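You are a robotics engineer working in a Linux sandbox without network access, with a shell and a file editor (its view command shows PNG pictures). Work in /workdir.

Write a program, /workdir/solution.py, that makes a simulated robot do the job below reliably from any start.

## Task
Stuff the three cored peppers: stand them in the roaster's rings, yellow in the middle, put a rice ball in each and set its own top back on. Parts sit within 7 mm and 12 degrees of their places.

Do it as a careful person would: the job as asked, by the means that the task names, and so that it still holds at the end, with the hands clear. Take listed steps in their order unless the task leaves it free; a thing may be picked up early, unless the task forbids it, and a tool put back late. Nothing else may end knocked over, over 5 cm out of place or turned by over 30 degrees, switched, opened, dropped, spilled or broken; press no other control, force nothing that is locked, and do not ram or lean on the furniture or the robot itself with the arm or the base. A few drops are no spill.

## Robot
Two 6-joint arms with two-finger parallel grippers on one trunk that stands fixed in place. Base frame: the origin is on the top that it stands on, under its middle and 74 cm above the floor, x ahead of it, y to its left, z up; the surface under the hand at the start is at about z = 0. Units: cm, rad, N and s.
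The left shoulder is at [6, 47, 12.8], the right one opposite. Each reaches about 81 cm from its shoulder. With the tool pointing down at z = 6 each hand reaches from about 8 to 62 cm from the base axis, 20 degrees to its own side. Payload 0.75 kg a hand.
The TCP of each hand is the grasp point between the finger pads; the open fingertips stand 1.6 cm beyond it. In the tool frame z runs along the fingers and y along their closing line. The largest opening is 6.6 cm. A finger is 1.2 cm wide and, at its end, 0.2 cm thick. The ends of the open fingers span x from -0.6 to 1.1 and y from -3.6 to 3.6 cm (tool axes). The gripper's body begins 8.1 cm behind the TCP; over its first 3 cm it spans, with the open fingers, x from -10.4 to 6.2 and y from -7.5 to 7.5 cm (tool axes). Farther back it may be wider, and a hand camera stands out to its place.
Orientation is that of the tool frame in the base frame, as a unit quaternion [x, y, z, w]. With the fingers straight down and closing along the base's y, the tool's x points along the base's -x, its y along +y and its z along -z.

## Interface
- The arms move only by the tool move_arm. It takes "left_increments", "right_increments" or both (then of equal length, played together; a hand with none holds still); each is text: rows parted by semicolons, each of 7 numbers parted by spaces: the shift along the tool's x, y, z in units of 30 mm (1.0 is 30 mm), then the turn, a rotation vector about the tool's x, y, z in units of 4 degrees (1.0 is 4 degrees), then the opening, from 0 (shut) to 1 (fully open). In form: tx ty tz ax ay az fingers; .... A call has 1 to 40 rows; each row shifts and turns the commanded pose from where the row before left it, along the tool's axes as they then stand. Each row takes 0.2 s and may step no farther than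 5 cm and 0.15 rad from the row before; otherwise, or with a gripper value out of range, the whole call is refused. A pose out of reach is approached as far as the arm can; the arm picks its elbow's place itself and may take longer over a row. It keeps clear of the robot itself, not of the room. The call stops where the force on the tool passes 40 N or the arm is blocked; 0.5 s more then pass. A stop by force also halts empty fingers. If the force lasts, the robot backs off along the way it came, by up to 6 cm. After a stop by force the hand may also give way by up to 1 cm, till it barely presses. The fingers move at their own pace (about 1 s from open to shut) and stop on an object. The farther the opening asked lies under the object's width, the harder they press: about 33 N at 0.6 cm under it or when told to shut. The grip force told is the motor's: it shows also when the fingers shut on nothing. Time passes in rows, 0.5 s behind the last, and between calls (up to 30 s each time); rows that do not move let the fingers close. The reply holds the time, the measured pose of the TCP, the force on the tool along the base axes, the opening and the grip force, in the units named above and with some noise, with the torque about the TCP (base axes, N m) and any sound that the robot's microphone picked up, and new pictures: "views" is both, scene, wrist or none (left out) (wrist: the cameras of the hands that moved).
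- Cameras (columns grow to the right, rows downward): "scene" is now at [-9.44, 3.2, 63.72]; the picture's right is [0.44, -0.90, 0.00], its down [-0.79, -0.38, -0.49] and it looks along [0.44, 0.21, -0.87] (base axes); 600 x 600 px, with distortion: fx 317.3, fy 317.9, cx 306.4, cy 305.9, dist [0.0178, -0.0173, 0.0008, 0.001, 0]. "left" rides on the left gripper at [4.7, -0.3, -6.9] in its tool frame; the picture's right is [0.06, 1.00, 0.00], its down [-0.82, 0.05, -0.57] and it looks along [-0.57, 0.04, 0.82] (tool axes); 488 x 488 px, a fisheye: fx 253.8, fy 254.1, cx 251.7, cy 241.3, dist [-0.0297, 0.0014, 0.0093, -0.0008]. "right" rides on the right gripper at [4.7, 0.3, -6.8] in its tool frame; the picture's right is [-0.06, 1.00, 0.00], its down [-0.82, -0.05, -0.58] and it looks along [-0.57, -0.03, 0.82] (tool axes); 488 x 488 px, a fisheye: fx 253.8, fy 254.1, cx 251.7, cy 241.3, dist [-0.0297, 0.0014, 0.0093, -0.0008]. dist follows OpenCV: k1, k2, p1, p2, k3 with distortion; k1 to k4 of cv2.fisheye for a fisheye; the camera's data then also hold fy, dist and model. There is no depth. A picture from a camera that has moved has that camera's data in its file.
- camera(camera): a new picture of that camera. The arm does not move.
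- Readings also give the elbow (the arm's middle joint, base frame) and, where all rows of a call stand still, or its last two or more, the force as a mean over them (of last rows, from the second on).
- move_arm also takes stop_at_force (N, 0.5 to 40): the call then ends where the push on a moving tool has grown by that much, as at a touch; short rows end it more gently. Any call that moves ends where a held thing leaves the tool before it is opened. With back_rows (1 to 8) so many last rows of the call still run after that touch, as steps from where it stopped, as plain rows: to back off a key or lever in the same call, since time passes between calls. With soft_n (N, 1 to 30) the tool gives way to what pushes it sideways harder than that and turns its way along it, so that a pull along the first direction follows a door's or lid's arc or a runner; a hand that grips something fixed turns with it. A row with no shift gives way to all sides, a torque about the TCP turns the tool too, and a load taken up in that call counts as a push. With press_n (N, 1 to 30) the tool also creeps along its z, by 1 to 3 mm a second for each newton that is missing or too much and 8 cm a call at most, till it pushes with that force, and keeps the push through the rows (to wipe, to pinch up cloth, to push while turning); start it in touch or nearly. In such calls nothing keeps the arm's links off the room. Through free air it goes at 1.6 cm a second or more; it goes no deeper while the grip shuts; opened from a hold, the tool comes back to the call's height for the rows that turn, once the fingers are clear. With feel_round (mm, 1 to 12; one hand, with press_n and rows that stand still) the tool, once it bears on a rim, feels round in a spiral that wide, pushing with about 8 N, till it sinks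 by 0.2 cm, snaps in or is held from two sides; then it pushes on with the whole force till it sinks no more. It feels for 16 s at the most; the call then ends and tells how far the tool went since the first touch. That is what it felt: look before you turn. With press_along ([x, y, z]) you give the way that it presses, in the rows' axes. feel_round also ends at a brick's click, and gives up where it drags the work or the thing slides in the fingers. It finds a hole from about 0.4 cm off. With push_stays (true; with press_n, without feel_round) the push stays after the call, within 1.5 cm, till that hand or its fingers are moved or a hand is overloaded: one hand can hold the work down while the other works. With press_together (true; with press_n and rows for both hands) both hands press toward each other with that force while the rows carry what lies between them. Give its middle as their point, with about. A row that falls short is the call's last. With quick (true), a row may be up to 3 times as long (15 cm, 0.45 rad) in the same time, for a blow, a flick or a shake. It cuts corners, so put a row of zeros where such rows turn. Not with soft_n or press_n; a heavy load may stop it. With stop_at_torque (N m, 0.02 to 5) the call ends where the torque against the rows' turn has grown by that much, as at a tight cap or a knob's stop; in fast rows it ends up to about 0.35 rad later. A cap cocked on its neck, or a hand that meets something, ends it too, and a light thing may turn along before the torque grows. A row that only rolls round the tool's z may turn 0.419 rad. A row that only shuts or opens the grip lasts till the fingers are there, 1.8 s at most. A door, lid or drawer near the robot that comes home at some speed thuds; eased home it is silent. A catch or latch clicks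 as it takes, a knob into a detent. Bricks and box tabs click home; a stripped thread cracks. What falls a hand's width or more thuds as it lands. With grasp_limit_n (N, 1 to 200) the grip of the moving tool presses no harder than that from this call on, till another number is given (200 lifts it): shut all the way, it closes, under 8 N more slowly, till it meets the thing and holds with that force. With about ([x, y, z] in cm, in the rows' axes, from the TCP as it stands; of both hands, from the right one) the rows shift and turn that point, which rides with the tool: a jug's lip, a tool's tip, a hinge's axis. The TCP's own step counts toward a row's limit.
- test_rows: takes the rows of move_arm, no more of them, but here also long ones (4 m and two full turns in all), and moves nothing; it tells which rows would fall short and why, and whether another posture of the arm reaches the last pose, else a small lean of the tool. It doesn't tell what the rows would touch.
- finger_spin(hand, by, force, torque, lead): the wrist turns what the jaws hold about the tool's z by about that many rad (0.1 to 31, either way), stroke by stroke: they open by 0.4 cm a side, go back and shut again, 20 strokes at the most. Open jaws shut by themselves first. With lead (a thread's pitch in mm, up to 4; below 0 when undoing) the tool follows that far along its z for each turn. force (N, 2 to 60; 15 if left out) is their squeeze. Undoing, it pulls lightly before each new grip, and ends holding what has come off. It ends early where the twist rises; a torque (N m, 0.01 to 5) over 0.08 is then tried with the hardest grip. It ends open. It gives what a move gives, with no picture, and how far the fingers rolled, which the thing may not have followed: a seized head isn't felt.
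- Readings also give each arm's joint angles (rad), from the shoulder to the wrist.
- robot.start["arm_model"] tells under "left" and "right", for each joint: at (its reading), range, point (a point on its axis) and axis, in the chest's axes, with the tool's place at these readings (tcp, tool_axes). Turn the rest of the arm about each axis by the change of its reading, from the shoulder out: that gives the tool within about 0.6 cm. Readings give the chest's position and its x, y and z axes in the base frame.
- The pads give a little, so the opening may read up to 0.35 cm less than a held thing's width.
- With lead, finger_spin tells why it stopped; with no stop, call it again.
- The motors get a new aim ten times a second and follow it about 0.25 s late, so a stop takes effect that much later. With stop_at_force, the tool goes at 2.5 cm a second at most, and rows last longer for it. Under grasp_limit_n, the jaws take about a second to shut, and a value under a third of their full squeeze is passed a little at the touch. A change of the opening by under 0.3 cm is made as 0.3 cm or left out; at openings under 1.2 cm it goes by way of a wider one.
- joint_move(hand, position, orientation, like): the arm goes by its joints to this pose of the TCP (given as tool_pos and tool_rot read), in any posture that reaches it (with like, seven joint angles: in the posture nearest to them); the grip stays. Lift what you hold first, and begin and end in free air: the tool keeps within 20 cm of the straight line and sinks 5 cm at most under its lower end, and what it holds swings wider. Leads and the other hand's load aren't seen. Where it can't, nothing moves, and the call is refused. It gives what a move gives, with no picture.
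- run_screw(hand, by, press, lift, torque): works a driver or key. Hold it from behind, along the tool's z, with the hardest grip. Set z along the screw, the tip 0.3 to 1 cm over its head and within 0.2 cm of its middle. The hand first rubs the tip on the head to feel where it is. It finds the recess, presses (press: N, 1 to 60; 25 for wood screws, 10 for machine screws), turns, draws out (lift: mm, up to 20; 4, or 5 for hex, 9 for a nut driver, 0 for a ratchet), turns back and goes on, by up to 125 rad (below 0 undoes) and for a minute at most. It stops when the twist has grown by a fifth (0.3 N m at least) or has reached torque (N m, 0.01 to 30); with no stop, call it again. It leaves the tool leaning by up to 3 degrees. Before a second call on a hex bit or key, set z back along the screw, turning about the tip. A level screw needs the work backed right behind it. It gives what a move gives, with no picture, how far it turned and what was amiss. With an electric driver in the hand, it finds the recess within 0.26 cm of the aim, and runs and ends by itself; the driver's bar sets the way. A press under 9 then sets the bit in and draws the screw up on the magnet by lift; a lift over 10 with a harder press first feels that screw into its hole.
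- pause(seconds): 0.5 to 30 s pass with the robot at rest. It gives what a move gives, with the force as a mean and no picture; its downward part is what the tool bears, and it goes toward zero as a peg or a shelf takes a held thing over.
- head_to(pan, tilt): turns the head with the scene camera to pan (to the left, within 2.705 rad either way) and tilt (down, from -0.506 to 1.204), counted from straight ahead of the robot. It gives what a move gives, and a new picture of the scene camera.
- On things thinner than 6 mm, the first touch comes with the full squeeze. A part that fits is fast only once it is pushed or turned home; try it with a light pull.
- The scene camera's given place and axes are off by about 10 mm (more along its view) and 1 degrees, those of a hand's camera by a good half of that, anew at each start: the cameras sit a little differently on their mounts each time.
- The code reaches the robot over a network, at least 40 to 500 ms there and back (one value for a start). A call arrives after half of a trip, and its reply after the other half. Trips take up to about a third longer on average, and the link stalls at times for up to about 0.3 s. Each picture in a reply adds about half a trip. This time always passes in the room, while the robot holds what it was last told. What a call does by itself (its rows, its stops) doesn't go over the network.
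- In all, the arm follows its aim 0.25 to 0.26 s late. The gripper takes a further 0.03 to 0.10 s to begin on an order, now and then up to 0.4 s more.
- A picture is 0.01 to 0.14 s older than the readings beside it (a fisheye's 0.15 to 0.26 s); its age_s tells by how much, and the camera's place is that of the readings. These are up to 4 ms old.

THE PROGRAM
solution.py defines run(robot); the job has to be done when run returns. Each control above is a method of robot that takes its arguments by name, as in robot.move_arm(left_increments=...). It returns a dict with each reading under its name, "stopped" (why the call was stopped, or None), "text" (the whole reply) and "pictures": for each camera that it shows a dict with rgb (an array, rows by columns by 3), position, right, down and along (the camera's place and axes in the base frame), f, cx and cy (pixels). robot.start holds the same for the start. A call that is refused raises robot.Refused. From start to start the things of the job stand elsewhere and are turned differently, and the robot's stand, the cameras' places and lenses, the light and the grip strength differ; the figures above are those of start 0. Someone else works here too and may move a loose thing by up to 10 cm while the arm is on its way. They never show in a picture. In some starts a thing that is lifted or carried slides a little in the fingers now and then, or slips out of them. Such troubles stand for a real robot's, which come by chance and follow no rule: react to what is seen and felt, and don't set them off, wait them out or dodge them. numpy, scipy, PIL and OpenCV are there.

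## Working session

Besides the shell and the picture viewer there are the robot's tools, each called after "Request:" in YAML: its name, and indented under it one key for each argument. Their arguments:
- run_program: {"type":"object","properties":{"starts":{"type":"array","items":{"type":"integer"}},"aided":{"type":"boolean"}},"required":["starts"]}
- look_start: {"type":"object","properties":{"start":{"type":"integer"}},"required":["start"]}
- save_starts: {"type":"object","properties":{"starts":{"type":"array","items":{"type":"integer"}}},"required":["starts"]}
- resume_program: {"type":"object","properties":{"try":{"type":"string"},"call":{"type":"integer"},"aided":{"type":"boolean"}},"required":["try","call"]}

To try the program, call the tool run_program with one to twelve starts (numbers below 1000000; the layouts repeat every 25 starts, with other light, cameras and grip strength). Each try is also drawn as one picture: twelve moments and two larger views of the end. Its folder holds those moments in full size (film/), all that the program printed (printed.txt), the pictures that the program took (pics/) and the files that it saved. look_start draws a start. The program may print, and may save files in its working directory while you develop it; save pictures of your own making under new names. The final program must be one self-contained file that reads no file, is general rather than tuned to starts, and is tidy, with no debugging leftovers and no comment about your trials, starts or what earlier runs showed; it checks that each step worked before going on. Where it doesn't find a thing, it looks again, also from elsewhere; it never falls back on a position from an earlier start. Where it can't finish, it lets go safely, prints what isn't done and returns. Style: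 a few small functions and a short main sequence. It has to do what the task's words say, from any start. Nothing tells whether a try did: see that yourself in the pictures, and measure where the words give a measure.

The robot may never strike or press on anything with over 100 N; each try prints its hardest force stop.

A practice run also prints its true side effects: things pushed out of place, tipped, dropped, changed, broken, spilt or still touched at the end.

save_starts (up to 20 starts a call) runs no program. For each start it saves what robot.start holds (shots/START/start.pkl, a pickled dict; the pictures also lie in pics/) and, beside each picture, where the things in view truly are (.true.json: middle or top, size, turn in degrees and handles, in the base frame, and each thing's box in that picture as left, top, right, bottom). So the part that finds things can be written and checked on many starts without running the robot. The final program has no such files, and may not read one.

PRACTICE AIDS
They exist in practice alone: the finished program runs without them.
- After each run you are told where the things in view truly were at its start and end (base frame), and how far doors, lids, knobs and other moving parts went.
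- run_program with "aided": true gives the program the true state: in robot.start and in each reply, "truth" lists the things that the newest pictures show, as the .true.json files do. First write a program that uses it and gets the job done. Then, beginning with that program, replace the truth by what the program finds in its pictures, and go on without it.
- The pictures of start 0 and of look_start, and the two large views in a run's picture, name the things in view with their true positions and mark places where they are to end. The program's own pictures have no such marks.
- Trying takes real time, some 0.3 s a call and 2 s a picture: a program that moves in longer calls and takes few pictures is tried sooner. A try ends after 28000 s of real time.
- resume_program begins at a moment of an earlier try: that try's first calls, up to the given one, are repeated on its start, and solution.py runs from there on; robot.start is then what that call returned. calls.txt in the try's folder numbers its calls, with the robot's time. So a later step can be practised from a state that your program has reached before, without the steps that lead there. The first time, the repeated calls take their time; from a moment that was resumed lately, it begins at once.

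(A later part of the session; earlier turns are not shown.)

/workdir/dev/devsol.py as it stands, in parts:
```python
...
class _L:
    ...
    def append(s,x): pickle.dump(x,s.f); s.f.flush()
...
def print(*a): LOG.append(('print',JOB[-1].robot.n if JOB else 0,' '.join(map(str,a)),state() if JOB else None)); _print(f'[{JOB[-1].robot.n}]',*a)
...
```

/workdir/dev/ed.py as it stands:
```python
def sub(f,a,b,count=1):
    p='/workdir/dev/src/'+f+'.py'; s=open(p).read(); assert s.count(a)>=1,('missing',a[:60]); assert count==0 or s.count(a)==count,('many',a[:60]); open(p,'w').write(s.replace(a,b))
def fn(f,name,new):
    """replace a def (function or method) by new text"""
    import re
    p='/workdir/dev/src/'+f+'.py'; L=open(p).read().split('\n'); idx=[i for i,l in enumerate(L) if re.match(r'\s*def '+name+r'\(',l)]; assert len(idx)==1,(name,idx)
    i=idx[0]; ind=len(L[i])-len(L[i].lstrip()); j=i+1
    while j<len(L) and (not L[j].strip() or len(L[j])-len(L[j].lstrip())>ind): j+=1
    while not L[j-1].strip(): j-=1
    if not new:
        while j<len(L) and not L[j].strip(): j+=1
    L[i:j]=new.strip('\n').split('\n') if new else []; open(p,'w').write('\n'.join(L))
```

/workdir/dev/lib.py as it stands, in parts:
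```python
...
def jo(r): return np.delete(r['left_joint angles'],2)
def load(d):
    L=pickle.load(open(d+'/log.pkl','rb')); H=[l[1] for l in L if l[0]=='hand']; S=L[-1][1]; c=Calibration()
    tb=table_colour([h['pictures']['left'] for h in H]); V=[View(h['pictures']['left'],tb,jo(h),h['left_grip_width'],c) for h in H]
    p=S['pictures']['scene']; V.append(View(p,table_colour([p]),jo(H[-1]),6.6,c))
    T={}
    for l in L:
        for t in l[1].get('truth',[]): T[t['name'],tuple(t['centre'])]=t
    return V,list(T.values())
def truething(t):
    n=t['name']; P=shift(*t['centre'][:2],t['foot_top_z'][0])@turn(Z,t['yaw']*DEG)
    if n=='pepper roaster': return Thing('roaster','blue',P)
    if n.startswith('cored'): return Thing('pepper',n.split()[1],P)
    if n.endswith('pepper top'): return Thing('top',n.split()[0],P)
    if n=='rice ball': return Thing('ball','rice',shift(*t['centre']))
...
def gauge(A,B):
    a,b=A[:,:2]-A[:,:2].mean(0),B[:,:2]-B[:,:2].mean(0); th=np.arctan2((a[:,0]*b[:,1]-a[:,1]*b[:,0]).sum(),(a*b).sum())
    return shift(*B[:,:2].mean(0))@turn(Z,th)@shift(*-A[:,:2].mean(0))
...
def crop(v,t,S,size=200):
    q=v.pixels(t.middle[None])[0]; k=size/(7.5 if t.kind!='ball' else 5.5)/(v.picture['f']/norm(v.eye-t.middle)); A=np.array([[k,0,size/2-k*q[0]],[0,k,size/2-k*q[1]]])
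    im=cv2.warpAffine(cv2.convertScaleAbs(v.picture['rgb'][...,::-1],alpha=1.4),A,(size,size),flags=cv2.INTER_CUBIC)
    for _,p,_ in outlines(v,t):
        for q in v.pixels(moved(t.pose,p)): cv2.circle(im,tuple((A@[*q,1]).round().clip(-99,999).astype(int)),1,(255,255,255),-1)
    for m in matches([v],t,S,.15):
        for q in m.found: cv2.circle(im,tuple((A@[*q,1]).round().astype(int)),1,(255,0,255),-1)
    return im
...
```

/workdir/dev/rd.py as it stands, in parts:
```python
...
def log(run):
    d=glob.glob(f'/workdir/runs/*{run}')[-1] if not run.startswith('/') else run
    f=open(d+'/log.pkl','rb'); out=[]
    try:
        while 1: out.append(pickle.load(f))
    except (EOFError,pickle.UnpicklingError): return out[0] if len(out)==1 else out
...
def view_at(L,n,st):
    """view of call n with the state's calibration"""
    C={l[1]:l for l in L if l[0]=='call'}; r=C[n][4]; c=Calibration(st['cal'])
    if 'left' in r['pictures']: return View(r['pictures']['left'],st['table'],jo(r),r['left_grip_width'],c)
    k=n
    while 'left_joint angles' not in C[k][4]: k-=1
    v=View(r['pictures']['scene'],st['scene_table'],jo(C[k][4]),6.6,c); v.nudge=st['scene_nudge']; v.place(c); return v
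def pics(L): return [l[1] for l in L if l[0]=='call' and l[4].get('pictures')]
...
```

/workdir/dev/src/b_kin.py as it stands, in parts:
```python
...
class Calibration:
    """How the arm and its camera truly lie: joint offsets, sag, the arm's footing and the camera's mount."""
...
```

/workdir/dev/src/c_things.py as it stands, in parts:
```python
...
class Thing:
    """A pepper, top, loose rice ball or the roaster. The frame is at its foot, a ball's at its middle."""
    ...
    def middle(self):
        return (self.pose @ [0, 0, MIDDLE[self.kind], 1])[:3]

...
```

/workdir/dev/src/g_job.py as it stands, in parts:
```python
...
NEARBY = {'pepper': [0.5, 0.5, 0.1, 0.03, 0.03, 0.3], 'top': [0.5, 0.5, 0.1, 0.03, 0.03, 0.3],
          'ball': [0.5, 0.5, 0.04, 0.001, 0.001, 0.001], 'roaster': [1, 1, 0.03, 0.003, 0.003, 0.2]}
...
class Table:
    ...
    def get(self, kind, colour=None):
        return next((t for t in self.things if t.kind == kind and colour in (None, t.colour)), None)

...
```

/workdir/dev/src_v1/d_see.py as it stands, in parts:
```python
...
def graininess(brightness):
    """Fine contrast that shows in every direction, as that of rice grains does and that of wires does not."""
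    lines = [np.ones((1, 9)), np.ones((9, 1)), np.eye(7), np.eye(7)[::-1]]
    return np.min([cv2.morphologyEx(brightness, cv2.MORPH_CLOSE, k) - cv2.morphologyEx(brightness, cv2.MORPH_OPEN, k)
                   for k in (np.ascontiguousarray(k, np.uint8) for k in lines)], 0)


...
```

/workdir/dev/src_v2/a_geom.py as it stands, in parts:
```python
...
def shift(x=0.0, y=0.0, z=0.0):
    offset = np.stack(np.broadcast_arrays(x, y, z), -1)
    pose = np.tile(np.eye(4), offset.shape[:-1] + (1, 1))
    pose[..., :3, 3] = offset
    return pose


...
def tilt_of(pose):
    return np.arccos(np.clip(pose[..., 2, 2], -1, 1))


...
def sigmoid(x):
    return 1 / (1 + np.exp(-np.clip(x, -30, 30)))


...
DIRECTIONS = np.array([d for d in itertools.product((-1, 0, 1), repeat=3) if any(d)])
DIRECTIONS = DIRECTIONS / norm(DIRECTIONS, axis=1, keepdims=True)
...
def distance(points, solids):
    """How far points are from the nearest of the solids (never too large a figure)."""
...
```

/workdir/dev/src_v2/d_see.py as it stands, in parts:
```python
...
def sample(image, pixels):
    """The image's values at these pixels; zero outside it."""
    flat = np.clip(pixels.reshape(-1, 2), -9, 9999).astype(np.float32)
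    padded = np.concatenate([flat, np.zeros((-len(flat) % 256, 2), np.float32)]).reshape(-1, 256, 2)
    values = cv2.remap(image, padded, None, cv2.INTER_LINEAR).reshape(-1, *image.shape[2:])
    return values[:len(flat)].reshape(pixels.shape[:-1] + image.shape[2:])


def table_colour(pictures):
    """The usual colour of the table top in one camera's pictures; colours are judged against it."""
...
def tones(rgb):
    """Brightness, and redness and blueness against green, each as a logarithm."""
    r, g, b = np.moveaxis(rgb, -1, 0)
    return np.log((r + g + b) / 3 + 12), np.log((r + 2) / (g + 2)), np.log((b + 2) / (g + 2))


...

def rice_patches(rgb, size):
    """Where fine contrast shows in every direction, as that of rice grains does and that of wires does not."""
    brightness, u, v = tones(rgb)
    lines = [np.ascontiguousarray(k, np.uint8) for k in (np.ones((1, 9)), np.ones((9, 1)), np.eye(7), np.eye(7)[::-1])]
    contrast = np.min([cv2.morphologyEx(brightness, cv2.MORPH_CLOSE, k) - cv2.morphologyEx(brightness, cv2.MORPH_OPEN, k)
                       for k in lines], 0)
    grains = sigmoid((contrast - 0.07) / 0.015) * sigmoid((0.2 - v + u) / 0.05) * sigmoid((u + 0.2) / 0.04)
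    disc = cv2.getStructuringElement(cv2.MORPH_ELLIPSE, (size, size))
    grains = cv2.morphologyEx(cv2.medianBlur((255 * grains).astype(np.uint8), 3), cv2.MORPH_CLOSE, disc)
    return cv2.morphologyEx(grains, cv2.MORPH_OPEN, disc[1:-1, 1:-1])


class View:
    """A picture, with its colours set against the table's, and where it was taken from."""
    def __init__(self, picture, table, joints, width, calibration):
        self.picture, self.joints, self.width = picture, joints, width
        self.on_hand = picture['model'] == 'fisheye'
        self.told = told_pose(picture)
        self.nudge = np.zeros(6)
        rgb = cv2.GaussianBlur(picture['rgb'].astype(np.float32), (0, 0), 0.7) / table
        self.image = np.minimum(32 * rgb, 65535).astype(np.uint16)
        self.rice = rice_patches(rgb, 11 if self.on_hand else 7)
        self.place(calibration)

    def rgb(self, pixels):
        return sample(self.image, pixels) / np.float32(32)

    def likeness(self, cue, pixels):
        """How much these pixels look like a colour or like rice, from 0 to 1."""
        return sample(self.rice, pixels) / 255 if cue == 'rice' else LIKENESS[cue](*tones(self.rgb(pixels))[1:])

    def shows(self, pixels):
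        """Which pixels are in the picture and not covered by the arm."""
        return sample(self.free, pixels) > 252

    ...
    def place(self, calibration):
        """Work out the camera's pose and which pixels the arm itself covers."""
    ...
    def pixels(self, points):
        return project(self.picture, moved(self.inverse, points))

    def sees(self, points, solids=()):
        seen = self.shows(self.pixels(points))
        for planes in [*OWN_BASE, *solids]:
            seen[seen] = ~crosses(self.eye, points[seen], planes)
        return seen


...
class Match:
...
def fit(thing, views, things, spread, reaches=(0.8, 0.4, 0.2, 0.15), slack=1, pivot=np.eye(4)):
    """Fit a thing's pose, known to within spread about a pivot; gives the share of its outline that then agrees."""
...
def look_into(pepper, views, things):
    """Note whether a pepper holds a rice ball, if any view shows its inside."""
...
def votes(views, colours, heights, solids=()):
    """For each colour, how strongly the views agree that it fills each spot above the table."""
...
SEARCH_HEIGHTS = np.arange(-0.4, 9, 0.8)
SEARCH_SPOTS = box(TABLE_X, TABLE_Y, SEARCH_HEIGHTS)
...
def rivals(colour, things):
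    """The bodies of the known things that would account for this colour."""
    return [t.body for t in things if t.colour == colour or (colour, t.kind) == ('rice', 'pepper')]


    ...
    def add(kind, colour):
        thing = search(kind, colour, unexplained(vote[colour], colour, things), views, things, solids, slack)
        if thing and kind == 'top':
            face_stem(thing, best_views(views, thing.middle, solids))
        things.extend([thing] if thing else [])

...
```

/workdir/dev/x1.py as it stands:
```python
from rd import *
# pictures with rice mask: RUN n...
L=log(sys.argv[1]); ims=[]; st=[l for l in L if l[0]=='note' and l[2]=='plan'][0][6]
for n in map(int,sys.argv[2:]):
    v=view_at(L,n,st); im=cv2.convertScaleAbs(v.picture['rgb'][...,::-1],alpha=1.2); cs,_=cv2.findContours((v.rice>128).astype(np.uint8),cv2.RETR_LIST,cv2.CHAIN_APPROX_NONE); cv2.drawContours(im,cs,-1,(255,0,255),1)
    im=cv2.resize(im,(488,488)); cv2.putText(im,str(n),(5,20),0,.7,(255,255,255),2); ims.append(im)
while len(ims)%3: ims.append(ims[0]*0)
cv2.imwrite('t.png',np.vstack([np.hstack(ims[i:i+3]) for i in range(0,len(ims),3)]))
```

View /workdir/dev/t.png

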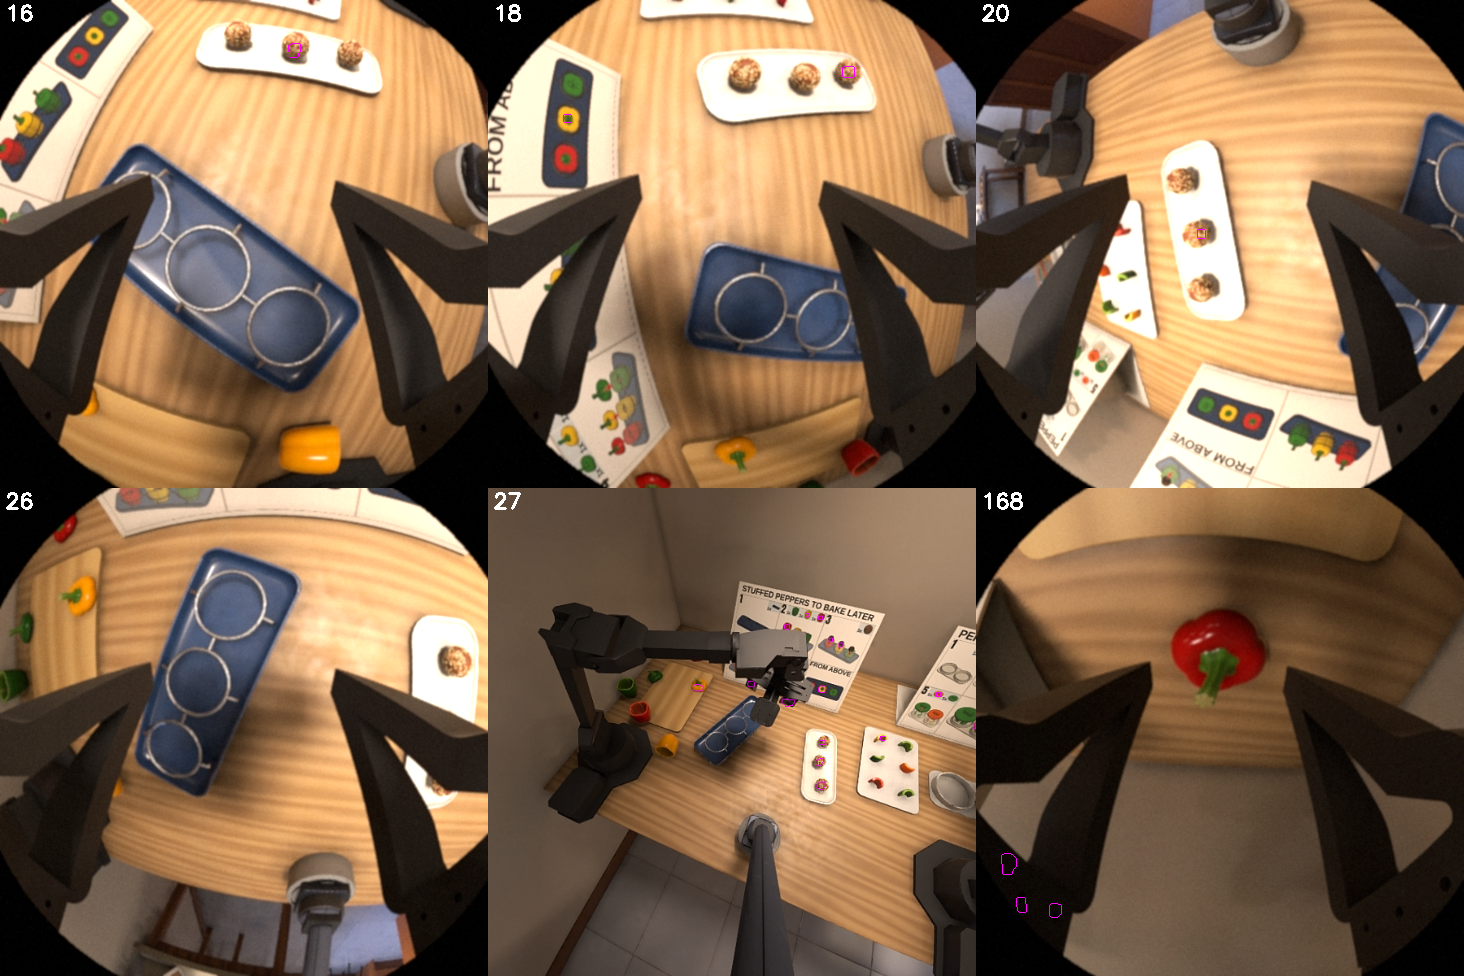

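```bash
cd /workdir/dev; cat > x2.py <<'E'
from lib import *
out=[]
for d in sorted(glob.glob('/workdir/shots/*'),key=lambda s:int(s.split('/')[-1])):
    s=pickle.load(open(d+'/start.pkl','rb')); r=[]
    for cam in ('left','right','scene'):
        g=s['pictures'][cam]['rgb'].astype(np.float32).mean(2)
        def grad(sg):
            b=cv2.GaussianBlur(g,(0,0),sg); return np.hypot(cv2.Sobel(b,-1,1,0),cv2.Sobel(b,-1,0,1))/8
        a,b=grad(.6),grad(2.); m=np.zeros(g.shape,bool); m[100:400,100:400]=1; k=m&(b>np.percentile(b[m],98.5))&(a>=cv2.dilate(a,np.ones((1,3))))
        R=np.percentile(a[k]/b[k],75); r.append(np.sqrt(max((4-R*R*.36)/(R*R-1),0)))
        if cam=='left':
            n=g-cv2.GaussianBlur(g,(0,0),1.5); flat=m&(b<np.percentile(b[m],40))&(g>50); r.append(1.48*np.median(abs(n[flat]))); r.append(np.median(g[m]))
    out.append(r); print(d.split('/')[-1],np.round(r[:3],2),end='; ')
print(); print(np.percentile(out,[0,10,50,90,100],axis=0))
E
python x2.py
```

```text
0 [ 0.85  0.94 69.33]; 1 [ 0.85  1.56 69.  ]; 2 [ 0.95  0.81 71.33]; 3 [  0.7    0.95 105.  ]; 4 [ 0.77  0.82 67.  ]; 5 [ 0.88  1.1  76.  ]; 6 [ 0.82  0.67 58.67]; 7 [ 0.98  1.09 60.67]; 8 [ 0.92  1.27 62.67]; 9 [ 0.94  1.14 67.67]; 10 [ 1.04  1.82 74.33]; 11 [ 0.68  1.34 64.33]; 12 [  0.78   2.01 104.33]; 13 [ 0.78  0.95 71.67]; 14 [ 0.81  0.72 66.67]; 15 [ 0.94  1.62 84.  ]; 16 [ 0.71  0.92 68.  ]; 17 [ 0.73  1.03 71.33]; 18 [ 0.9   1.56 87.  ]; 19 [ 1.13  2.15 68.67]; 20 [ 0.86  1.14 88.33]; 21 [ 0.9   1.18 61.  ]; 22 [ 0.96  0.78 76.67]; 23 [ 0.95  1.24 83.33]; 24 [ 0.61  1.19 68.67]; 25 [ 0.65  1.04 72.67]; 26 [ 1.17  1.27 69.33]; 27 [ 0.97  0.67 61.67]; 28 [ 0.79  1.07 69.33]; 29 [ 0.86  0.73 86.33]; 30 [ 0.84  1.1  77.67]; 31 [ 0.71  1.13 57.  ]; 32 [ 1.1   1.59 60.67]; 33 [ 0.69  1.61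 63.33]; 34 [ 0.83  1.61 73.  ]; 35 [ 0.78  1.9  92.  ]; 36 [ 0.97  0.97 76.33]; 37 [  0.79   1.09 112.  ]; 38 [ 1.05  2.17 70.33]; 39 [ 0.8   1.47 70.  ]; 
[[  0.61   0.67  57.     0.64   0.48]
 [  0.7    0.78  60.97   0.67   0.5 ]
 [  0.85   1.14  70.17   0.8    0.61]
 [  1.04   1.83  88.7    0.9    0.68]
 [  1.17   2.17 112.     1.03   0.73]]
```

```bash
cd /workdir/dev; cat > x3.py <<'E'
# cache the survey rounds of the logged runs, with believed things and the truth
from rd import *
import os
os.makedirs('rounds',exist_ok=True)
for d in sorted(glob.glob('/workdir/runs/01[7-9]_*')+glob.glob('/workdir/runs/0[2-9]*_*')):
    f='rounds/'+d.split('/')[-1]+'.pkl'
    if os.path.exists(f): continue
    L=log(d); C={l[1]:l for l in L if l[0]=='call'}; P=pics(L)[:13]; st=[l for l in L if l[0]=='note' and l[2]=='plan'][0][6]; T={}
    for n in P:
        for t in C[n][4].get('truth',[]): T[t['name'],tuple(t['centre'])]=t
    shots=[(C[n][4]['pictures']['left'],jo(C[n][4]),C[n][4]['left_grip_width']) for n in P[:12]]
    pickle.dump((shots,C[P[12]][4]['pictures']['scene'],st,list(T.values())),open(f,'wb'))
E
python x3.py; du -sh rounds; cat > rnd.py <<'E'
import lib
from lib import *
lib.note=lambda *a:0
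ROUNDS=sorted(glob.glob('/workdir/dev/rounds/*.pkl'))
def round_of(f,blur=0,cal=True):
    shots,sc,st,T=pickle.load(open(f,'rb')); c=Calibration(st['cal']) if cal else Calibration(); rng=np.random.default_rng(0)
    if blur:
        for p,_,_ in shots: p['rgb']=(cv2.GaussianBlur(p['rgb'].astype(np.float32),(0,0),blur)+rng.normal(0,2,p['rgb'].shape)).clip(0,255).astype(np.uint8)
    look=lib.Optics([p for p,_,_ in shots]) if hasattr(lib,'Optics') else table_colour([p for p,_,_ in shots])
    V=[View(p,look,q,w,c) for p,q,w in shots]; v=View(sc,lib.Optics([sc]) if hasattr(lib,'Optics') else table_colour([sc]),shots[-1][1],6.6,c)
    if cal: v.nudge=st['scene_nudge']; v.place(c)
    S=[Thing(*x) for x in st['things']]; TT=[truething(t) for t in T if truething(t)]
    pairs=[(s,t) for s in S for t in TT if s.name==t.name and s.kind!='ball' and tilt_of(s.pose)<.2 and norm((s.pose-t.pose)[:2,3])<3]
    G=gauge(np.array([t.pose[:3,3] for s,t in pairs]),np.array([s.pose[:3,3] for s,t in pairs]))
    balls=[(G@t.pose)[:3,3] for t in TT if t.kind=='ball']
    return V+[v],S,st,balls
E
cat > x4.py <<'E'
from rnd import *
blur=float(sys.argv[1]); out=[]
for f in ROUNDS:
    V,S,st,balls=round_of(f,blur); known=[t for t in S if t.kind!='ball']
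    vote=votes(V,['rice'],SEARCH_HEIGHTS,st['room'])['rice']; outside=distance(SEARCH_SPOTS,rivals('rice',known))>.3
    g=gaussian_filter(vote**2*outside.reshape(vote.shape),(1.6,1.6,1.),mode='constant').ravel(); D=np.array([norm((SEARCH_SPOTS-b)[:,:2],axis=1) for b in balls])
    pos=[g[d<1.5].max() for d in D]; far=D.min(0)>3.5; k=np.argmax(g*far); out.append((min(pos),g[k])); print(f'{f.split("start")[1][:-4]}:{min(pos):.2f}/{g[k]:.2f}',end=' ',flush=True)
print(); print(np.percentile(out,[0,10,50,90,100],axis=0).T)
E
time python x4.py 0
```

```text
277M	rounds
10:0.05/0.08 11:0.23/0.11 13:0.21/0.06 14:0.18/0.16 15:0.15/0.06 18:0.12/0.06 21:0.15/0.05 22:0.11/0.11 4:0.20/0.08 9:0.12/0.05 17:0.19/0.14 23:0.09/0.11 24:0.30/0.10 25:0.26/0.08 30:0.20/0.11 34:0.18/0.07 36:0.01/0.05 37:0.14/0.06 41:0.17/0.07 7:0.15/0.03 26:0.01/0.04 27:0.07/0.03 28:0.21/0.06 29:0.21/0.07 31:0.15/0.10 32:0.07/0.03 33:0.23/0.11 35:0.20/0.09 38:0.05/0.07 49:0.27/0.10 
[[0.01 0.05 0.16 0.24 0.3 ]
 [0.03 0.04 0.07 0.11 0.16]][418 MB]

real	0m25.886s
user	0m38.377s
sys	0m0.280s
```

```bash
cd /workdir/dev; cat > x5.py <<'E'
from rnd import *
def feats(rgb,si=2.5):
    b,u,v=tones(rgb); gx,gy=cv2.Sobel(b,-1,1,0)/8,cv2.Sobel(b,-1,0,1)/8; G=lambda x,s=si:cv2.GaussianBlur(x,(0,0),s)
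    xx,yy,xy=G(gx*gx),G(gy*gy),G(gx*gy); r=np.hypot((xx-yy)/2,xy); lo,hi=np.sqrt(np.maximum((xx+yy)/2-r,0)),np.sqrt((xx+yy)/2+r)
    return np.stack([lo,lo/(hi+1e-4),G(u),G(v),G(b)-np.median(b[150:300,150:300])],-1)
P=[];N=[];tiles=[]
for f in ROUNDS:
    V,S,st,balls=round_of(f); p=[]
    for v in V[:12]:
        F=feats(v.image.astype(np.float32)/32); m=np.ones(v.free.shape,np.uint8)
        for b in balls:
            q=v.pixels(b[None])[0]; d=norm(b-v.eye)
            if (v.inverse@[*b,1])[2]>1: cv2.circle(m,tuple(q.clip(-999,999).astype(int)),int(254*2.5/d),0,-1)
            if v.sees(b+1.5*DIRECTIONS,st['room']+[s for t in S if t.kind!='ball' for s in t.solids]).all() and d<36: p.append([d,*sample(F,v.pixels(b+.8*DIRECTIONS)).mean(0)])
        k=(m>0)&(v.free>0); N.append(F[k][::37])
    P+=p; print(f.split('start')[1][:-4],len(p),np.percentile(np.array(p)[:,1],[10,50]).round(3),end='; ')
np.set_printoptions(precision=3); print(); print(np.percentile(P,[1,10,50,90,99],axis=0).T); N=np.concatenate(N); print(np.percentile(N[:,0],[50,90,95,99]))
E
python x5.py
```

```text
10 11 [0.05 0.05]; 11 10 [0.08 0.09]; 13 8 [0.07 0.08]; 14 11 [0.06 0.07]; 15 11 [0.06 0.07]; 18 10 [0.05 0.06]; 21 10 [0.06 0.07]; 22 9 [0.05 0.06]; 4 11 [0.06 0.08]; 9 9 [0.06 0.07]; 17 10 [0.06 0.07]; 23 8 [0.06 0.06]; 24 10 [0.08 0.1 ]; 25 11 [0.07 0.09]; 30 9 [0.06 0.07]; 34 10 [0.06 0.07]; 36 10 [0.04 0.05]; 37 13 [0.06 0.07]; 41 11 [0.06 0.07]; 7 11 [0.05 0.06]; 26 10 [0.05 0.05]; 27 10 [0.04 0.06]; 28 11 [0.07 0.07]; 29 11 [0.06 0.07]; 31 9 [0.07 0.08]; 32 10 [0.05 0.05]; 33 10 [0.07 0.08]; 35 10 [0.06 0.08]; 38 8 [0.04 0.05]; 49 10 [0.08 0.09]; 
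[[23.115 25.48  29.774 33.604 35.596]
 [ 0.043  0.052  0.069  0.09   0.104]
 [ 0.608  0.659  0.752  0.823  0.859]
 [-0.022  0.032  0.064  0.09   0.114]
 [-0.068 -0.041 -0.006  0.031  0.077]
 [-0.386 -0.311 -0.181  0.278  0.561]]
[0.006 0.026 0.04  0.079][1174 MB]
```

```bash
cd /workdir/dev; cat > p3.py <<'E'
from ed import *
fn('d_see','rice_patches','''def graininess(rgb):
    """How strongly and evenly the brightness changes in all directions, where the colour is about the table's."""
    def around(values):
        return cv2.GaussianBlur(values, (0, 0), 2.5)

    brightness, u, v = tones(rgb)
    dx, dy = cv2.Sobel(brightness, -1, 1, 0) / 8, cv2.Sobel(brightness, -1, 0, 1) / 8
    mean, uneven = around(dx * dx + dy * dy) / 2, np.hypot(around(dx * dx - dy * dy) / 2, around(dx * dy))
    least, most = np.sqrt(np.maximum(mean - uneven, 0)), np.sqrt(mean + uneven) + 1e-4
    return (sigmoid((least - 0.027) / 0.004) * sigmoid((least / most - 0.45) / 0.04)
            * sigmoid((0.19 - np.hypot(around(u) - 0.08, 0.7 * around(v))) / 0.02))


def rice_patches(rgb):
    """Where rice grains show, from afar or from close by."""
    coarse = graininess(cv2.resize(rgb, None, fx=0.5, fy=0.5, interpolation=cv2.INTER_AREA))
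    return (255 * np.maximum(graininess(rgb), cv2.resize(coarse, rgb.shape[1::-1]))).astype(np.uint8)
''')
sub('d_see','rice_patches(rgb, 11 if self.on_hand else 7)','rice_patches(rgb)')
E
python p3.py; python x4.py 0; python x4.py 0.7; python x1.py 019_start26 16 18 27 221 229 246
```

```text
10:0.34/0.18 11:0.38/0.19 13:0.37/0.22 14:0.36/0.16 15:0.35/0.17 18:0.35/0.19 21:0.36/0.17 22:0.31/0.22 4:0.37/0.19 9:0.32/0.19 17:0.35/0.22 23:0.36/0.17 24:0.39/0.21 25:0.39/0.18 30:0.38/0.24 34:0.33/0.18 36:0.25/0.17 37:0.38/0.24 41:0.35/0.18 7:0.36/0.18 26:0.34/0.22 27:0.31/0.18 28:0.37/0.16 29:0.37/0.18 31:0.36/0.20 32:0.35/0.16 33:0.29/0.22 35:0.36/0.19 38:0.34/0.23 49:0.38/0.23 
[[0.25 0.31 0.36 0.38 0.39]
 [0.16 0.17 0.19 0.23 0.24]]
10:0.33/0.18 11:0.37/0.17 13:0.35/0.21 14:0.34/0.16 15:0.33/0.16 18:0.33/0.19 21:0.35/0.16 22:0.30/0.22 4:0.35/0.18 9:0.31/0.19 17:0.33/0.22 23:0.34/0.16 24:0.38/0.20 25:0.37/0.18 30:0.36/0.22 34:0.32/0.17 36:0.23/0.17 37:0.36/0.24 41:0.33/0.17 7:0.34/0.17 26:0.33/0.21 27:0.29/0.18 28:0.36/0.15 29:0.34/0.17 31:0.34/0.20 32:0.33/0.16 33:0.27/0.21 35:0.34/0.18 38:0.33/0.22 49:0.37/0.23 
[[0.23 0.3  0.34 0.37 0.38]
 [0.15 0.16 0.18 0.22 0.24]]Traceback (most recent call last):
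  File "/workdir/dev/x1.py", line 5, in <module>
    v=view_at(L,n,st); im=cv2.convertScaleAbs(v.picture['rgb'][...,::-1],alpha=1.2); cs,_=cv2.findContours((v.rice>128).astype(np.uint8),cv2.RETR_LIST,cv2.CHAIN_APPROX_NONE); cv2.drawContours(im,cs,-1,(255,0,255),1)
  File "/workdir/dev/rd.py", line 15, in view_at
    v=View(r['pictures']['scene'],st['scene_table'],jo(C[k][4]),6.6,c); v.nudge=st['scene_nudge']; v.place(c); return v
           ~~~~~~~~~~~~~^^^^^^^^^
KeyError: 'scene'
[301 MB]
```

```bash
cd /workdir/dev; sed -i 's/{g\[k\]:.2f}/{g[k]:.2f}@{SEARCH_SPOTS[k].round()}/' x4.py; python x4.py 0 | tr -d '. ' | sed 's/]/] /g' | head -1 | cut -c1-10 >/dev/null; python x4.py 0; python x1.py 019_start26 6 18 27 221 229 244
```

```text
10:0.34/0.18@[54. 41.  0.] 11:0.38/0.19@[ 22. -16.   0.] 13:0.37/0.22@[-2.  6.  2.] 14:0.36/0.16@[53. 36.  0.] 15:0.35/0.17@[72. 64.  1.] 18:0.35/0.19@[48. 36.  0.] 21:0.36/0.17@[ 19. -18.   1.] 22:0.31/0.22@[48. 34.  0.] 4:0.37/0.19@[69. 59.  1.] 9:0.32/0.19@[-2.  6.  3.] 17:0.35/0.22@[53. 36.  0.] 23:0.36/0.17@[47. 28.  0.] 24:0.39/0.21@[49. 36.  0.] 25:0.39/0.18@[49. 35.  1.] 30:0.38/0.24@[44. -5.  6.] 34:0.33/0.18@[66. 59.  1.] 36:0.25/0.17@[69. 59.  1.] 37:0.38/0.24@[ 38. -19.   4.] 41:0.35/0.18@[ 48. -20.   0.] 7:0.36/0.18@[-2.  6.  2.] 26:0.34/0.22@[46. 30.  1.] 27:0.31/0.18@[-2.  5.  2.] 28:0.37/0.16@[-2.  6.  2.] 29:0.37/0.18@[49. 32.  1.] 31:0.36/0.20@[51. 31.  0.] 32:0.35/0.16@[52. 36.  0.] 33:0.29/0.22@[59. 55.  1.] 35:0.36/0.19@[68. 48.  3.] 38:0.34/0.23@[48. 36.  0.] 49:0.38/0.23@[49. 36.  0.] 
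[[0.25 0.31 0.36 0.38 0.39]
 [0.16 0.17 0.19 0.23 0.24]]Traceback (most recent call last):
  File "/workdir/dev/x1.py", line 5, in <module>
    v=view_at(L,n,st); im=cv2.convertScaleAbs(v.picture['rgb'][...,::-1],alpha=1.2); cs,_=cv2.findContours((v.rice>128).astype(np.uint8),cv2.RETR_LIST,cv2.CHAIN_APPROX_NONE); cv2.drawContours(im,cs,-1,(255,0,255),1)
  File "/workdir/dev/rd.py", line 15, in view_at
    v=View(r['pictures']['scene'],st['scene_table'],jo(C[k][4]),6.6,c); v.nudge=st['scene_nudge']; v.place(c); return v
           ~~~~~~~~~~~~~^^^^^^^^^
KeyError: 'scene'
[301 MB]
```

View /workdir/dev/t.png

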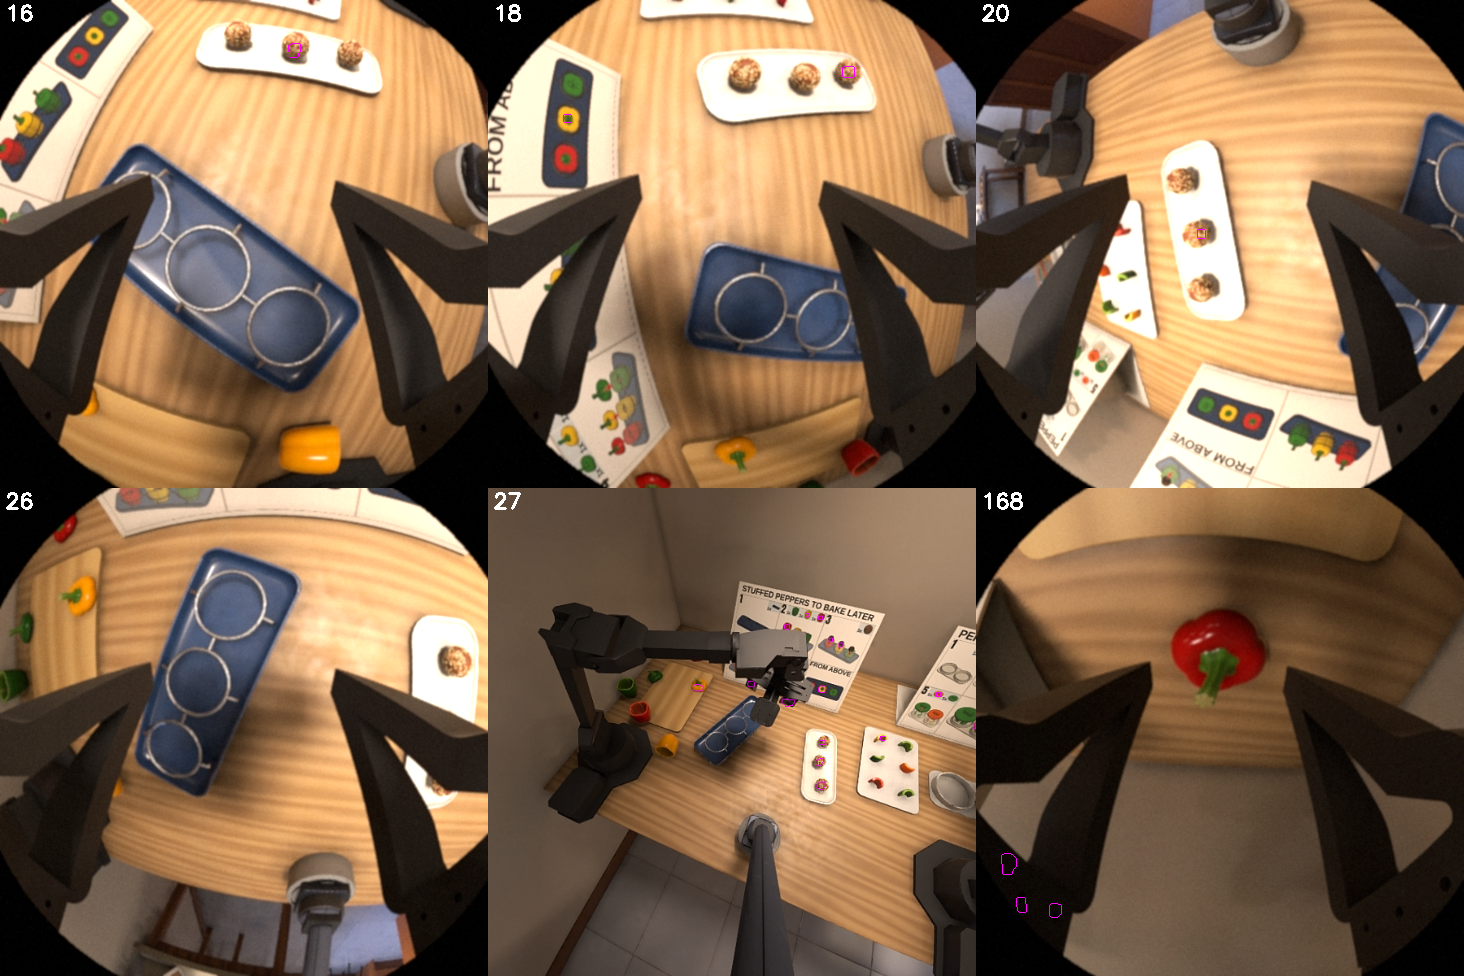

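```bash
cd /workdir/dev; sed -i "s/^    C={l\[1\]:l for l in L if l\[0\]=='call'}; r=C\[n\]\[4\]; c=Calibration/    n=min(k for k in pics(L) if k>=n); C={l[1]:l for l in L if l[0]=='call'}; r=C[n][4]; c=Calibration/" rd.py; rm t.png; python x1.py 019_start26 6 18 27 221 229 244
```

```text
[301 MB]
```

View /workdir/dev/t.png

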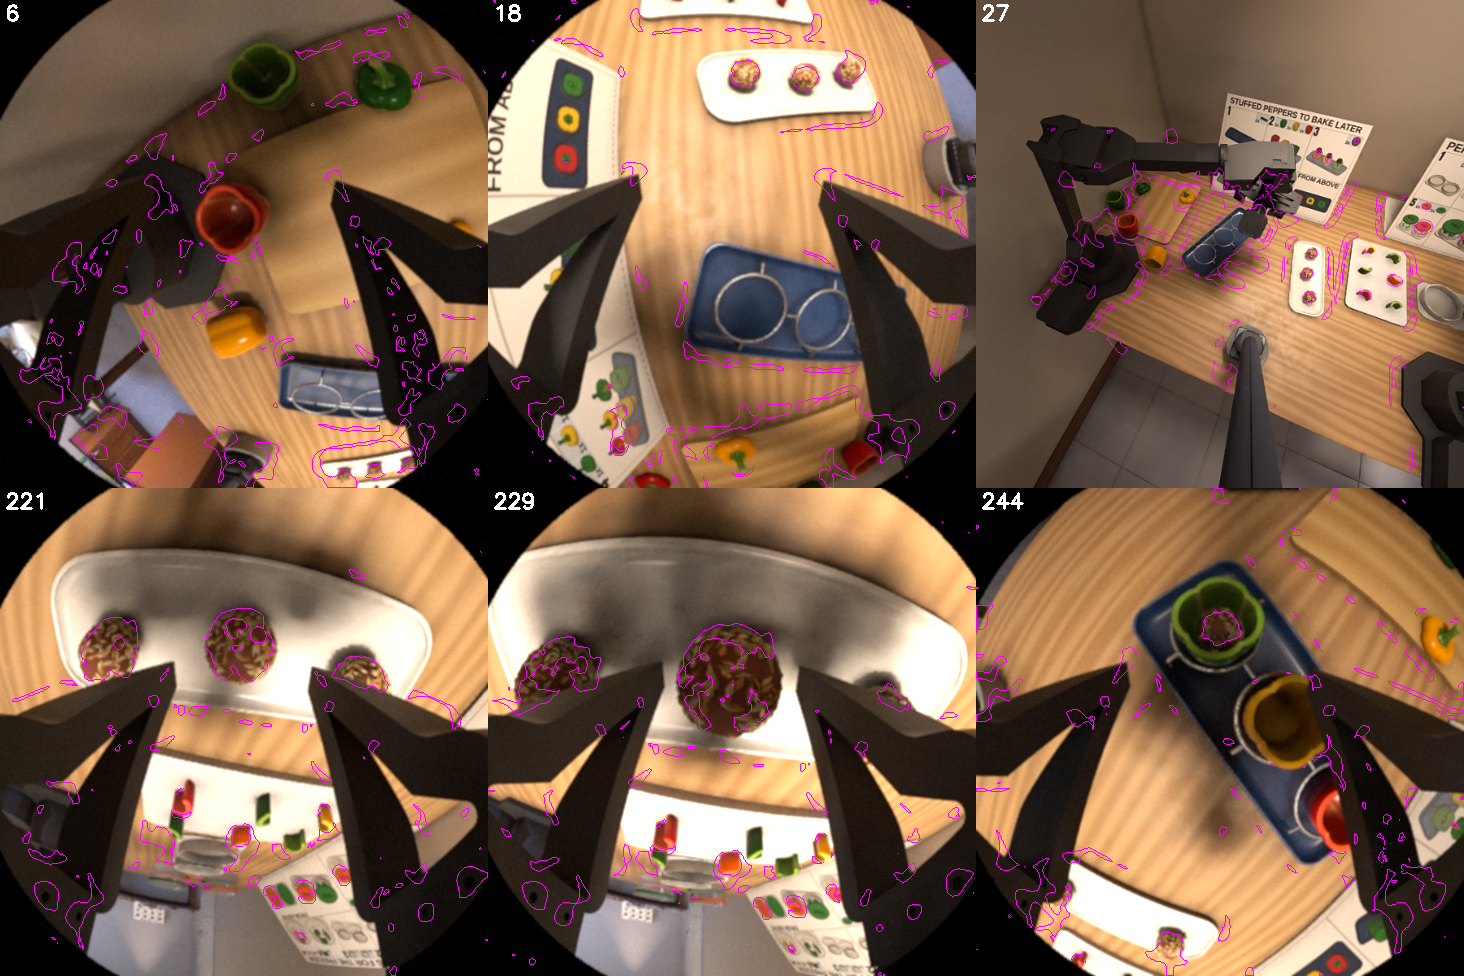

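```bash
cd /workdir/dev; cat > x6.py <<'E'
# cache close-ups: (tag, picture, joints, width, state, index)
from rd import *
import os
os.makedirs('close',exist_ok=True)
for d in sorted(glob.glob('/workdir/runs/01[7-9]_*')+glob.glob('/workdir/runs/0[2-9]*_*')):
    f='close/'+d.split('/')[-1]+'.pkl'
    if os.path.exists(f): continue
    L=log(d); C={l[1]:l for l in L if l[0]=='call'}; P=pics(L); notes=[]; shots={}; seen=set()
    for l in L:
        if l[0]=='note' and l[2] in('track','hold','into','confirm') and l[3] is not None and (l[1],l[2],l[3]) not in seen and l[1]>P[12]:
            seen.add((l[1],l[2],l[3])); ns=[n for n in P if n<=l[1]][-4:]; notes.append((l,ns))
            for n in ns:
                r=C[n][4]
                if 'left' in r['pictures']: shots[n]=(r['pictures']['left'],jo(r),r['left_grip_width'],[t for t in r.get('truth',[]) if truething(t)])
    pickle.dump((notes,shots),open(f,'wb'))
E
python x6.py; du -sh close; cat > x7.py <<'E'
from rnd import *
R=collections.defaultdict(list)
for f in sorted(glob.glob('close/*.pkl')):
    if int(f.split('start')[1][:-4]) not in (26,32,38,36,10,27,24,11,37,49): continue
    notes,shots=pickle.load(open(f,'rb')); mk=lambda n,st: View(shots[n][0],st['table'],*shots[n][1:3],Calibration(st['cal']))
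    for l,ns in notes:
        st=l[6]; S=[Thing(*x) for x in st['things']]; t=S[l[3]]
        if ns[-1] not in shots: continue
        if t.kind=='ball' and l[2] in('track','hold') and l[5]>.5 and t.middle[0]<48:
            v=mk(ns[-1],st); q=v.pixels(t.middle+1.1*DIRECTIONS); m=v.likeness('rice',q)[v.shows(q)].mean(); p0=t.pose; t.pose=shift(*np.random.default_rng(l[1]).normal(0,.15,3))@p0
            s=fit(t,[v],S,NEARBY['ball'],(1,.5,.25,.15)); R[l[2]].append((m,s,s-l[5],norm((t.pose-p0)[:2,3])))
        if l[2]=='into' and l[4] and st['held'] is None:
            got=[]; lib.note=lambda tag,t,a: got.extend(a); look_into(t,[mk(n,st) for n in ns[-2:] if n in shots],S)
            if got: R['filled' if max(l[4])>.3 else 'empty'].append((max(got),max(l[4])))
        if t.kind=='top' and l[2]=='track':
            v=mk(ns[-1],st); R['top'].append((v.likeness('rice',v.pixels(t.middle+[0,0,1]+1.1*DIRECTIONS)).mean(),))
for k,v in R.items(): print(k,len(v),*np.percentile(v,[0,5,50,95,100],axis=0).T)
E
sed -i 's/@{SEARCH_SPOTS\[k\].round()}//' x4.py
python x7.py
cat > p4.py <<'E'
from ed import *
fn('d_see','rice_patches','''def rice_patches(rgb, size):
    """Where rice grains show: grainy patches of at least this size in pixels."""
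    disc = cv2.getStructuringElement(cv2.MORPH_ELLIPSE, (size, size))
    grains = cv2.morphologyEx((255 * graininess(rgb)).astype(np.uint8), cv2.MORPH_CLOSE, disc)
    return cv2.morphologyEx(grains, cv2.MORPH_OPEN, disc[1:-1, 1:-1])
''')
sub('d_see','rice_patches(rgb)','rice_patches(rgb, 11 if self.on_hand else 7)')
E
python p4.py; python x7.py; python x4.py 0 | tail -2;  python x4.py .7 | tail -2
```

```text
2.3G	close
track 58 [0.06 0.08 0.59 0.98 0.99] [0.28 0.5  0.75 0.84 0.86] [-0.46 -0.22 -0.02  0.03  0.06] [0.   0.01 0.07 0.23 0.38]
hold 110 [0.01 0.07 0.36 0.88 0.94] [0.42 0.52 0.65 0.75 0.78] [-0.32 -0.18 -0.05  0.05  0.07] [0.   0.02 0.07 0.55 0.86]
filled 29 [0.71 0.79 0.96 0.99 0.99] [0.59 0.6  0.76 0.86 0.88]
top 117 [0.   0.   0.   0.03 0.07]
empty 2 [0.   0.01 0.06 0.11 0.12] [0.01 0.01 0.01 0.02 0.02]
track 58 [0.   0.04 0.51 0.96 0.98] [0.58 0.63 0.79 0.84 0.85] [-0.16 -0.09  0.    0.04  0.06] [0.   0.01 0.05 0.23 0.44]
hold 110 [0.   0.01 0.25 0.74 0.83] [0.49 0.63 0.71 0.78 0.81] [-0.14 -0.08  0.    0.09  0.18] [0.01 0.01 0.07 0.44 0.88]
filled 29 [0.69 0.77 0.95 0.99 0.99] [0.59 0.6  0.76 0.86 0.88]
top 117 [0.   0.   0.   0.   0.01]
empty 2 [0.   0.   0.01 0.01 0.01] [0.01 0.01 0.01 0.02 0.02]
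[[0.21 0.27 0.33 0.36 0.37]
 [0.05 0.09 0.11 0.14 0.19]]
[[0.18 0.23 0.3  0.33 0.35]
 [0.05 0.07 0.1  0.12 0.17]][487 MB]
[360 MB]
[360 MB]
```

```bash
cd /workdir/dev; cat > x8.py <<'E'
from rnd import *
R=[]
for f in sorted(glob.glob('close/*.pkl')):
    if int(f.split('start')[1][:-4]) not in (26,32,38,36,10,27,24,11,37,49): continue
    notes,shots=pickle.load(open(f,'rb'))
    for l,ns in notes:
        st=l[6]; t=Thing(*st['things'][l[3]]); n=ns[-1]
        if n in shots and t.kind=='ball' and l[2] in('track','hold') and l[5]>.5 and t.middle[0]<48:
            v=View(shots[n][0],st['table'],*shots[n][1:3],Calibration(st['cal'])); q=v.pixels(t.middle+1.1*DIRECTIONS); q=q[v.shows(q)]; c=v.rgb(q); b,u,w=tones(c)
            im=crop(v,t,[],150); cv2.putText(im,f'{u.mean():.2f} {w.mean():.2f} {c.mean():.0f}',(2,12),0,.45,(0,255,0)); R.append((v.likeness('rice',q).mean(),u.mean(),w.mean(),c.mean(),norm(v.eye-t.middle),im))
R.sort(key=lambda r:r[0]); print(np.percentile([r[:5] for r in R],[0,5,50,95,100],axis=0).T); ims=[r[5] for r in R[:64:4]]
cv2.imwrite('t.png',np.vstack([np.hstack(ims[:8]),np.hstack(ims[8:])]))
E
rm t.png; python x8.py
```

```text
[[  0.     0.02   0.28   0.85   0.98]
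 [  0.05   0.11   0.22   0.36   0.44]
 [ -0.57  -0.42  -0.22  -0.01   0.03]
 [ 23.06  26.49  42.3   89.47 117.43]
 [  7.78   7.95   9.24  13.48  14.08]][371 MB]
```

View /workdir/dev/t.png

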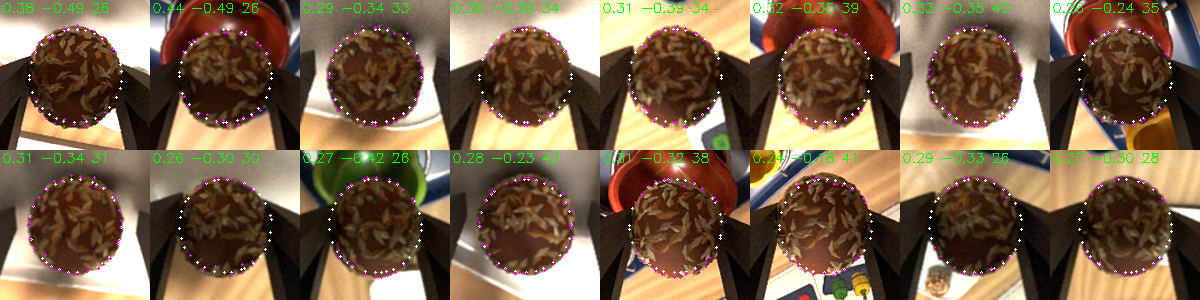

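```bash
cd /workdir/dev; cat > p5.py <<'E'
from ed import *
fn('d_see','graininess','''def graininess(rgb):
    """How strongly and evenly the brightness changes in all directions, where the colour is light to deep brown."""
    def around(values):
        return cv2.GaussianBlur(values, (0, 0), 2.5)

    brightness, u, v = tones(rgb)
    dx, dy = cv2.Sobel(brightness, -1, 1, 0) / 8, cv2.Sobel(brightness, -1, 0, 1) / 8
    mean, uneven = around(dx * dx + dy * dy) / 2, np.hypot(around(dx * dx - dy * dy) / 2, around(dx * dy))
    least, most = np.sqrt(np.maximum(mean - uneven, 0)), np.sqrt(mean + uneven) + 1e-4
    brown = sigmoid((0.17 - abs(around(u + 0.65 * v) - 0.07)) / 0.02) * sigmoid((0.42 - abs(around(v) + 0.2)) / 0.03)
    return brown * sigmoid((least - 0.025) / 0.004) * sigmoid((least / most - 0.45) / 0.04)
''')
E
python p5.py;  python x7.py; python x4.py 0;  python x4.py .7 | tail -2
```

```text
track 58 [0.56 0.6  0.81 0.97 0.99] [0.59 0.66 0.8  0.84 0.85] [-0.12 -0.08  0.01  0.05  0.08] [0.   0.01 0.05 0.18 0.35]
hold 110 [0.53 0.6  0.75 0.88 0.9 ] [0.42 0.61 0.72 0.78 0.82] [-0.14 -0.08  0.01  0.09  0.12] [0.01 0.02 0.06 0.21 0.42]
filled 29 [0.69 0.76 0.94 0.98 0.99] [0.59 0.6  0.76 0.86 0.88]
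top 117 [0. 0. 0. 0. 0.]
empty 2 [0. 0. 0. 0. 0.] [0.01 0.01 0.01 0.02 0.02]
10:0.34/0.13 11:0.39/0.17 13:0.36/0.14 14:0.37/0.13 15:0.35/0.15 18:0.34/0.11 21:0.34/0.12 22:0.29/0.13 4:0.38/0.15 9:0.31/0.12 17:0.36/0.12 23:0.35/0.13 24:0.39/0.17 25:0.39/0.12 30:0.37/0.22 34:0.33/0.12 36:0.30/0.08 37:0.39/0.10 41:0.33/0.12 7:0.34/0.08 26:0.32/0.15 27:0.28/0.07 28:0.37/0.11 29:0.36/0.14 31:0.37/0.11 32:0.32/0.19 33:0.27/0.15 35:0.38/0.15 38:0.31/0.18 49:0.39/0.23 
[[0.27 0.3  0.35 0.39 0.39]
 [0.07 0.1  0.13 0.18 0.23]]
[[0.23 0.25 0.32 0.35 0.36]
 [0.06 0.09 0.11 0.15 0.19]][361 MB]
```

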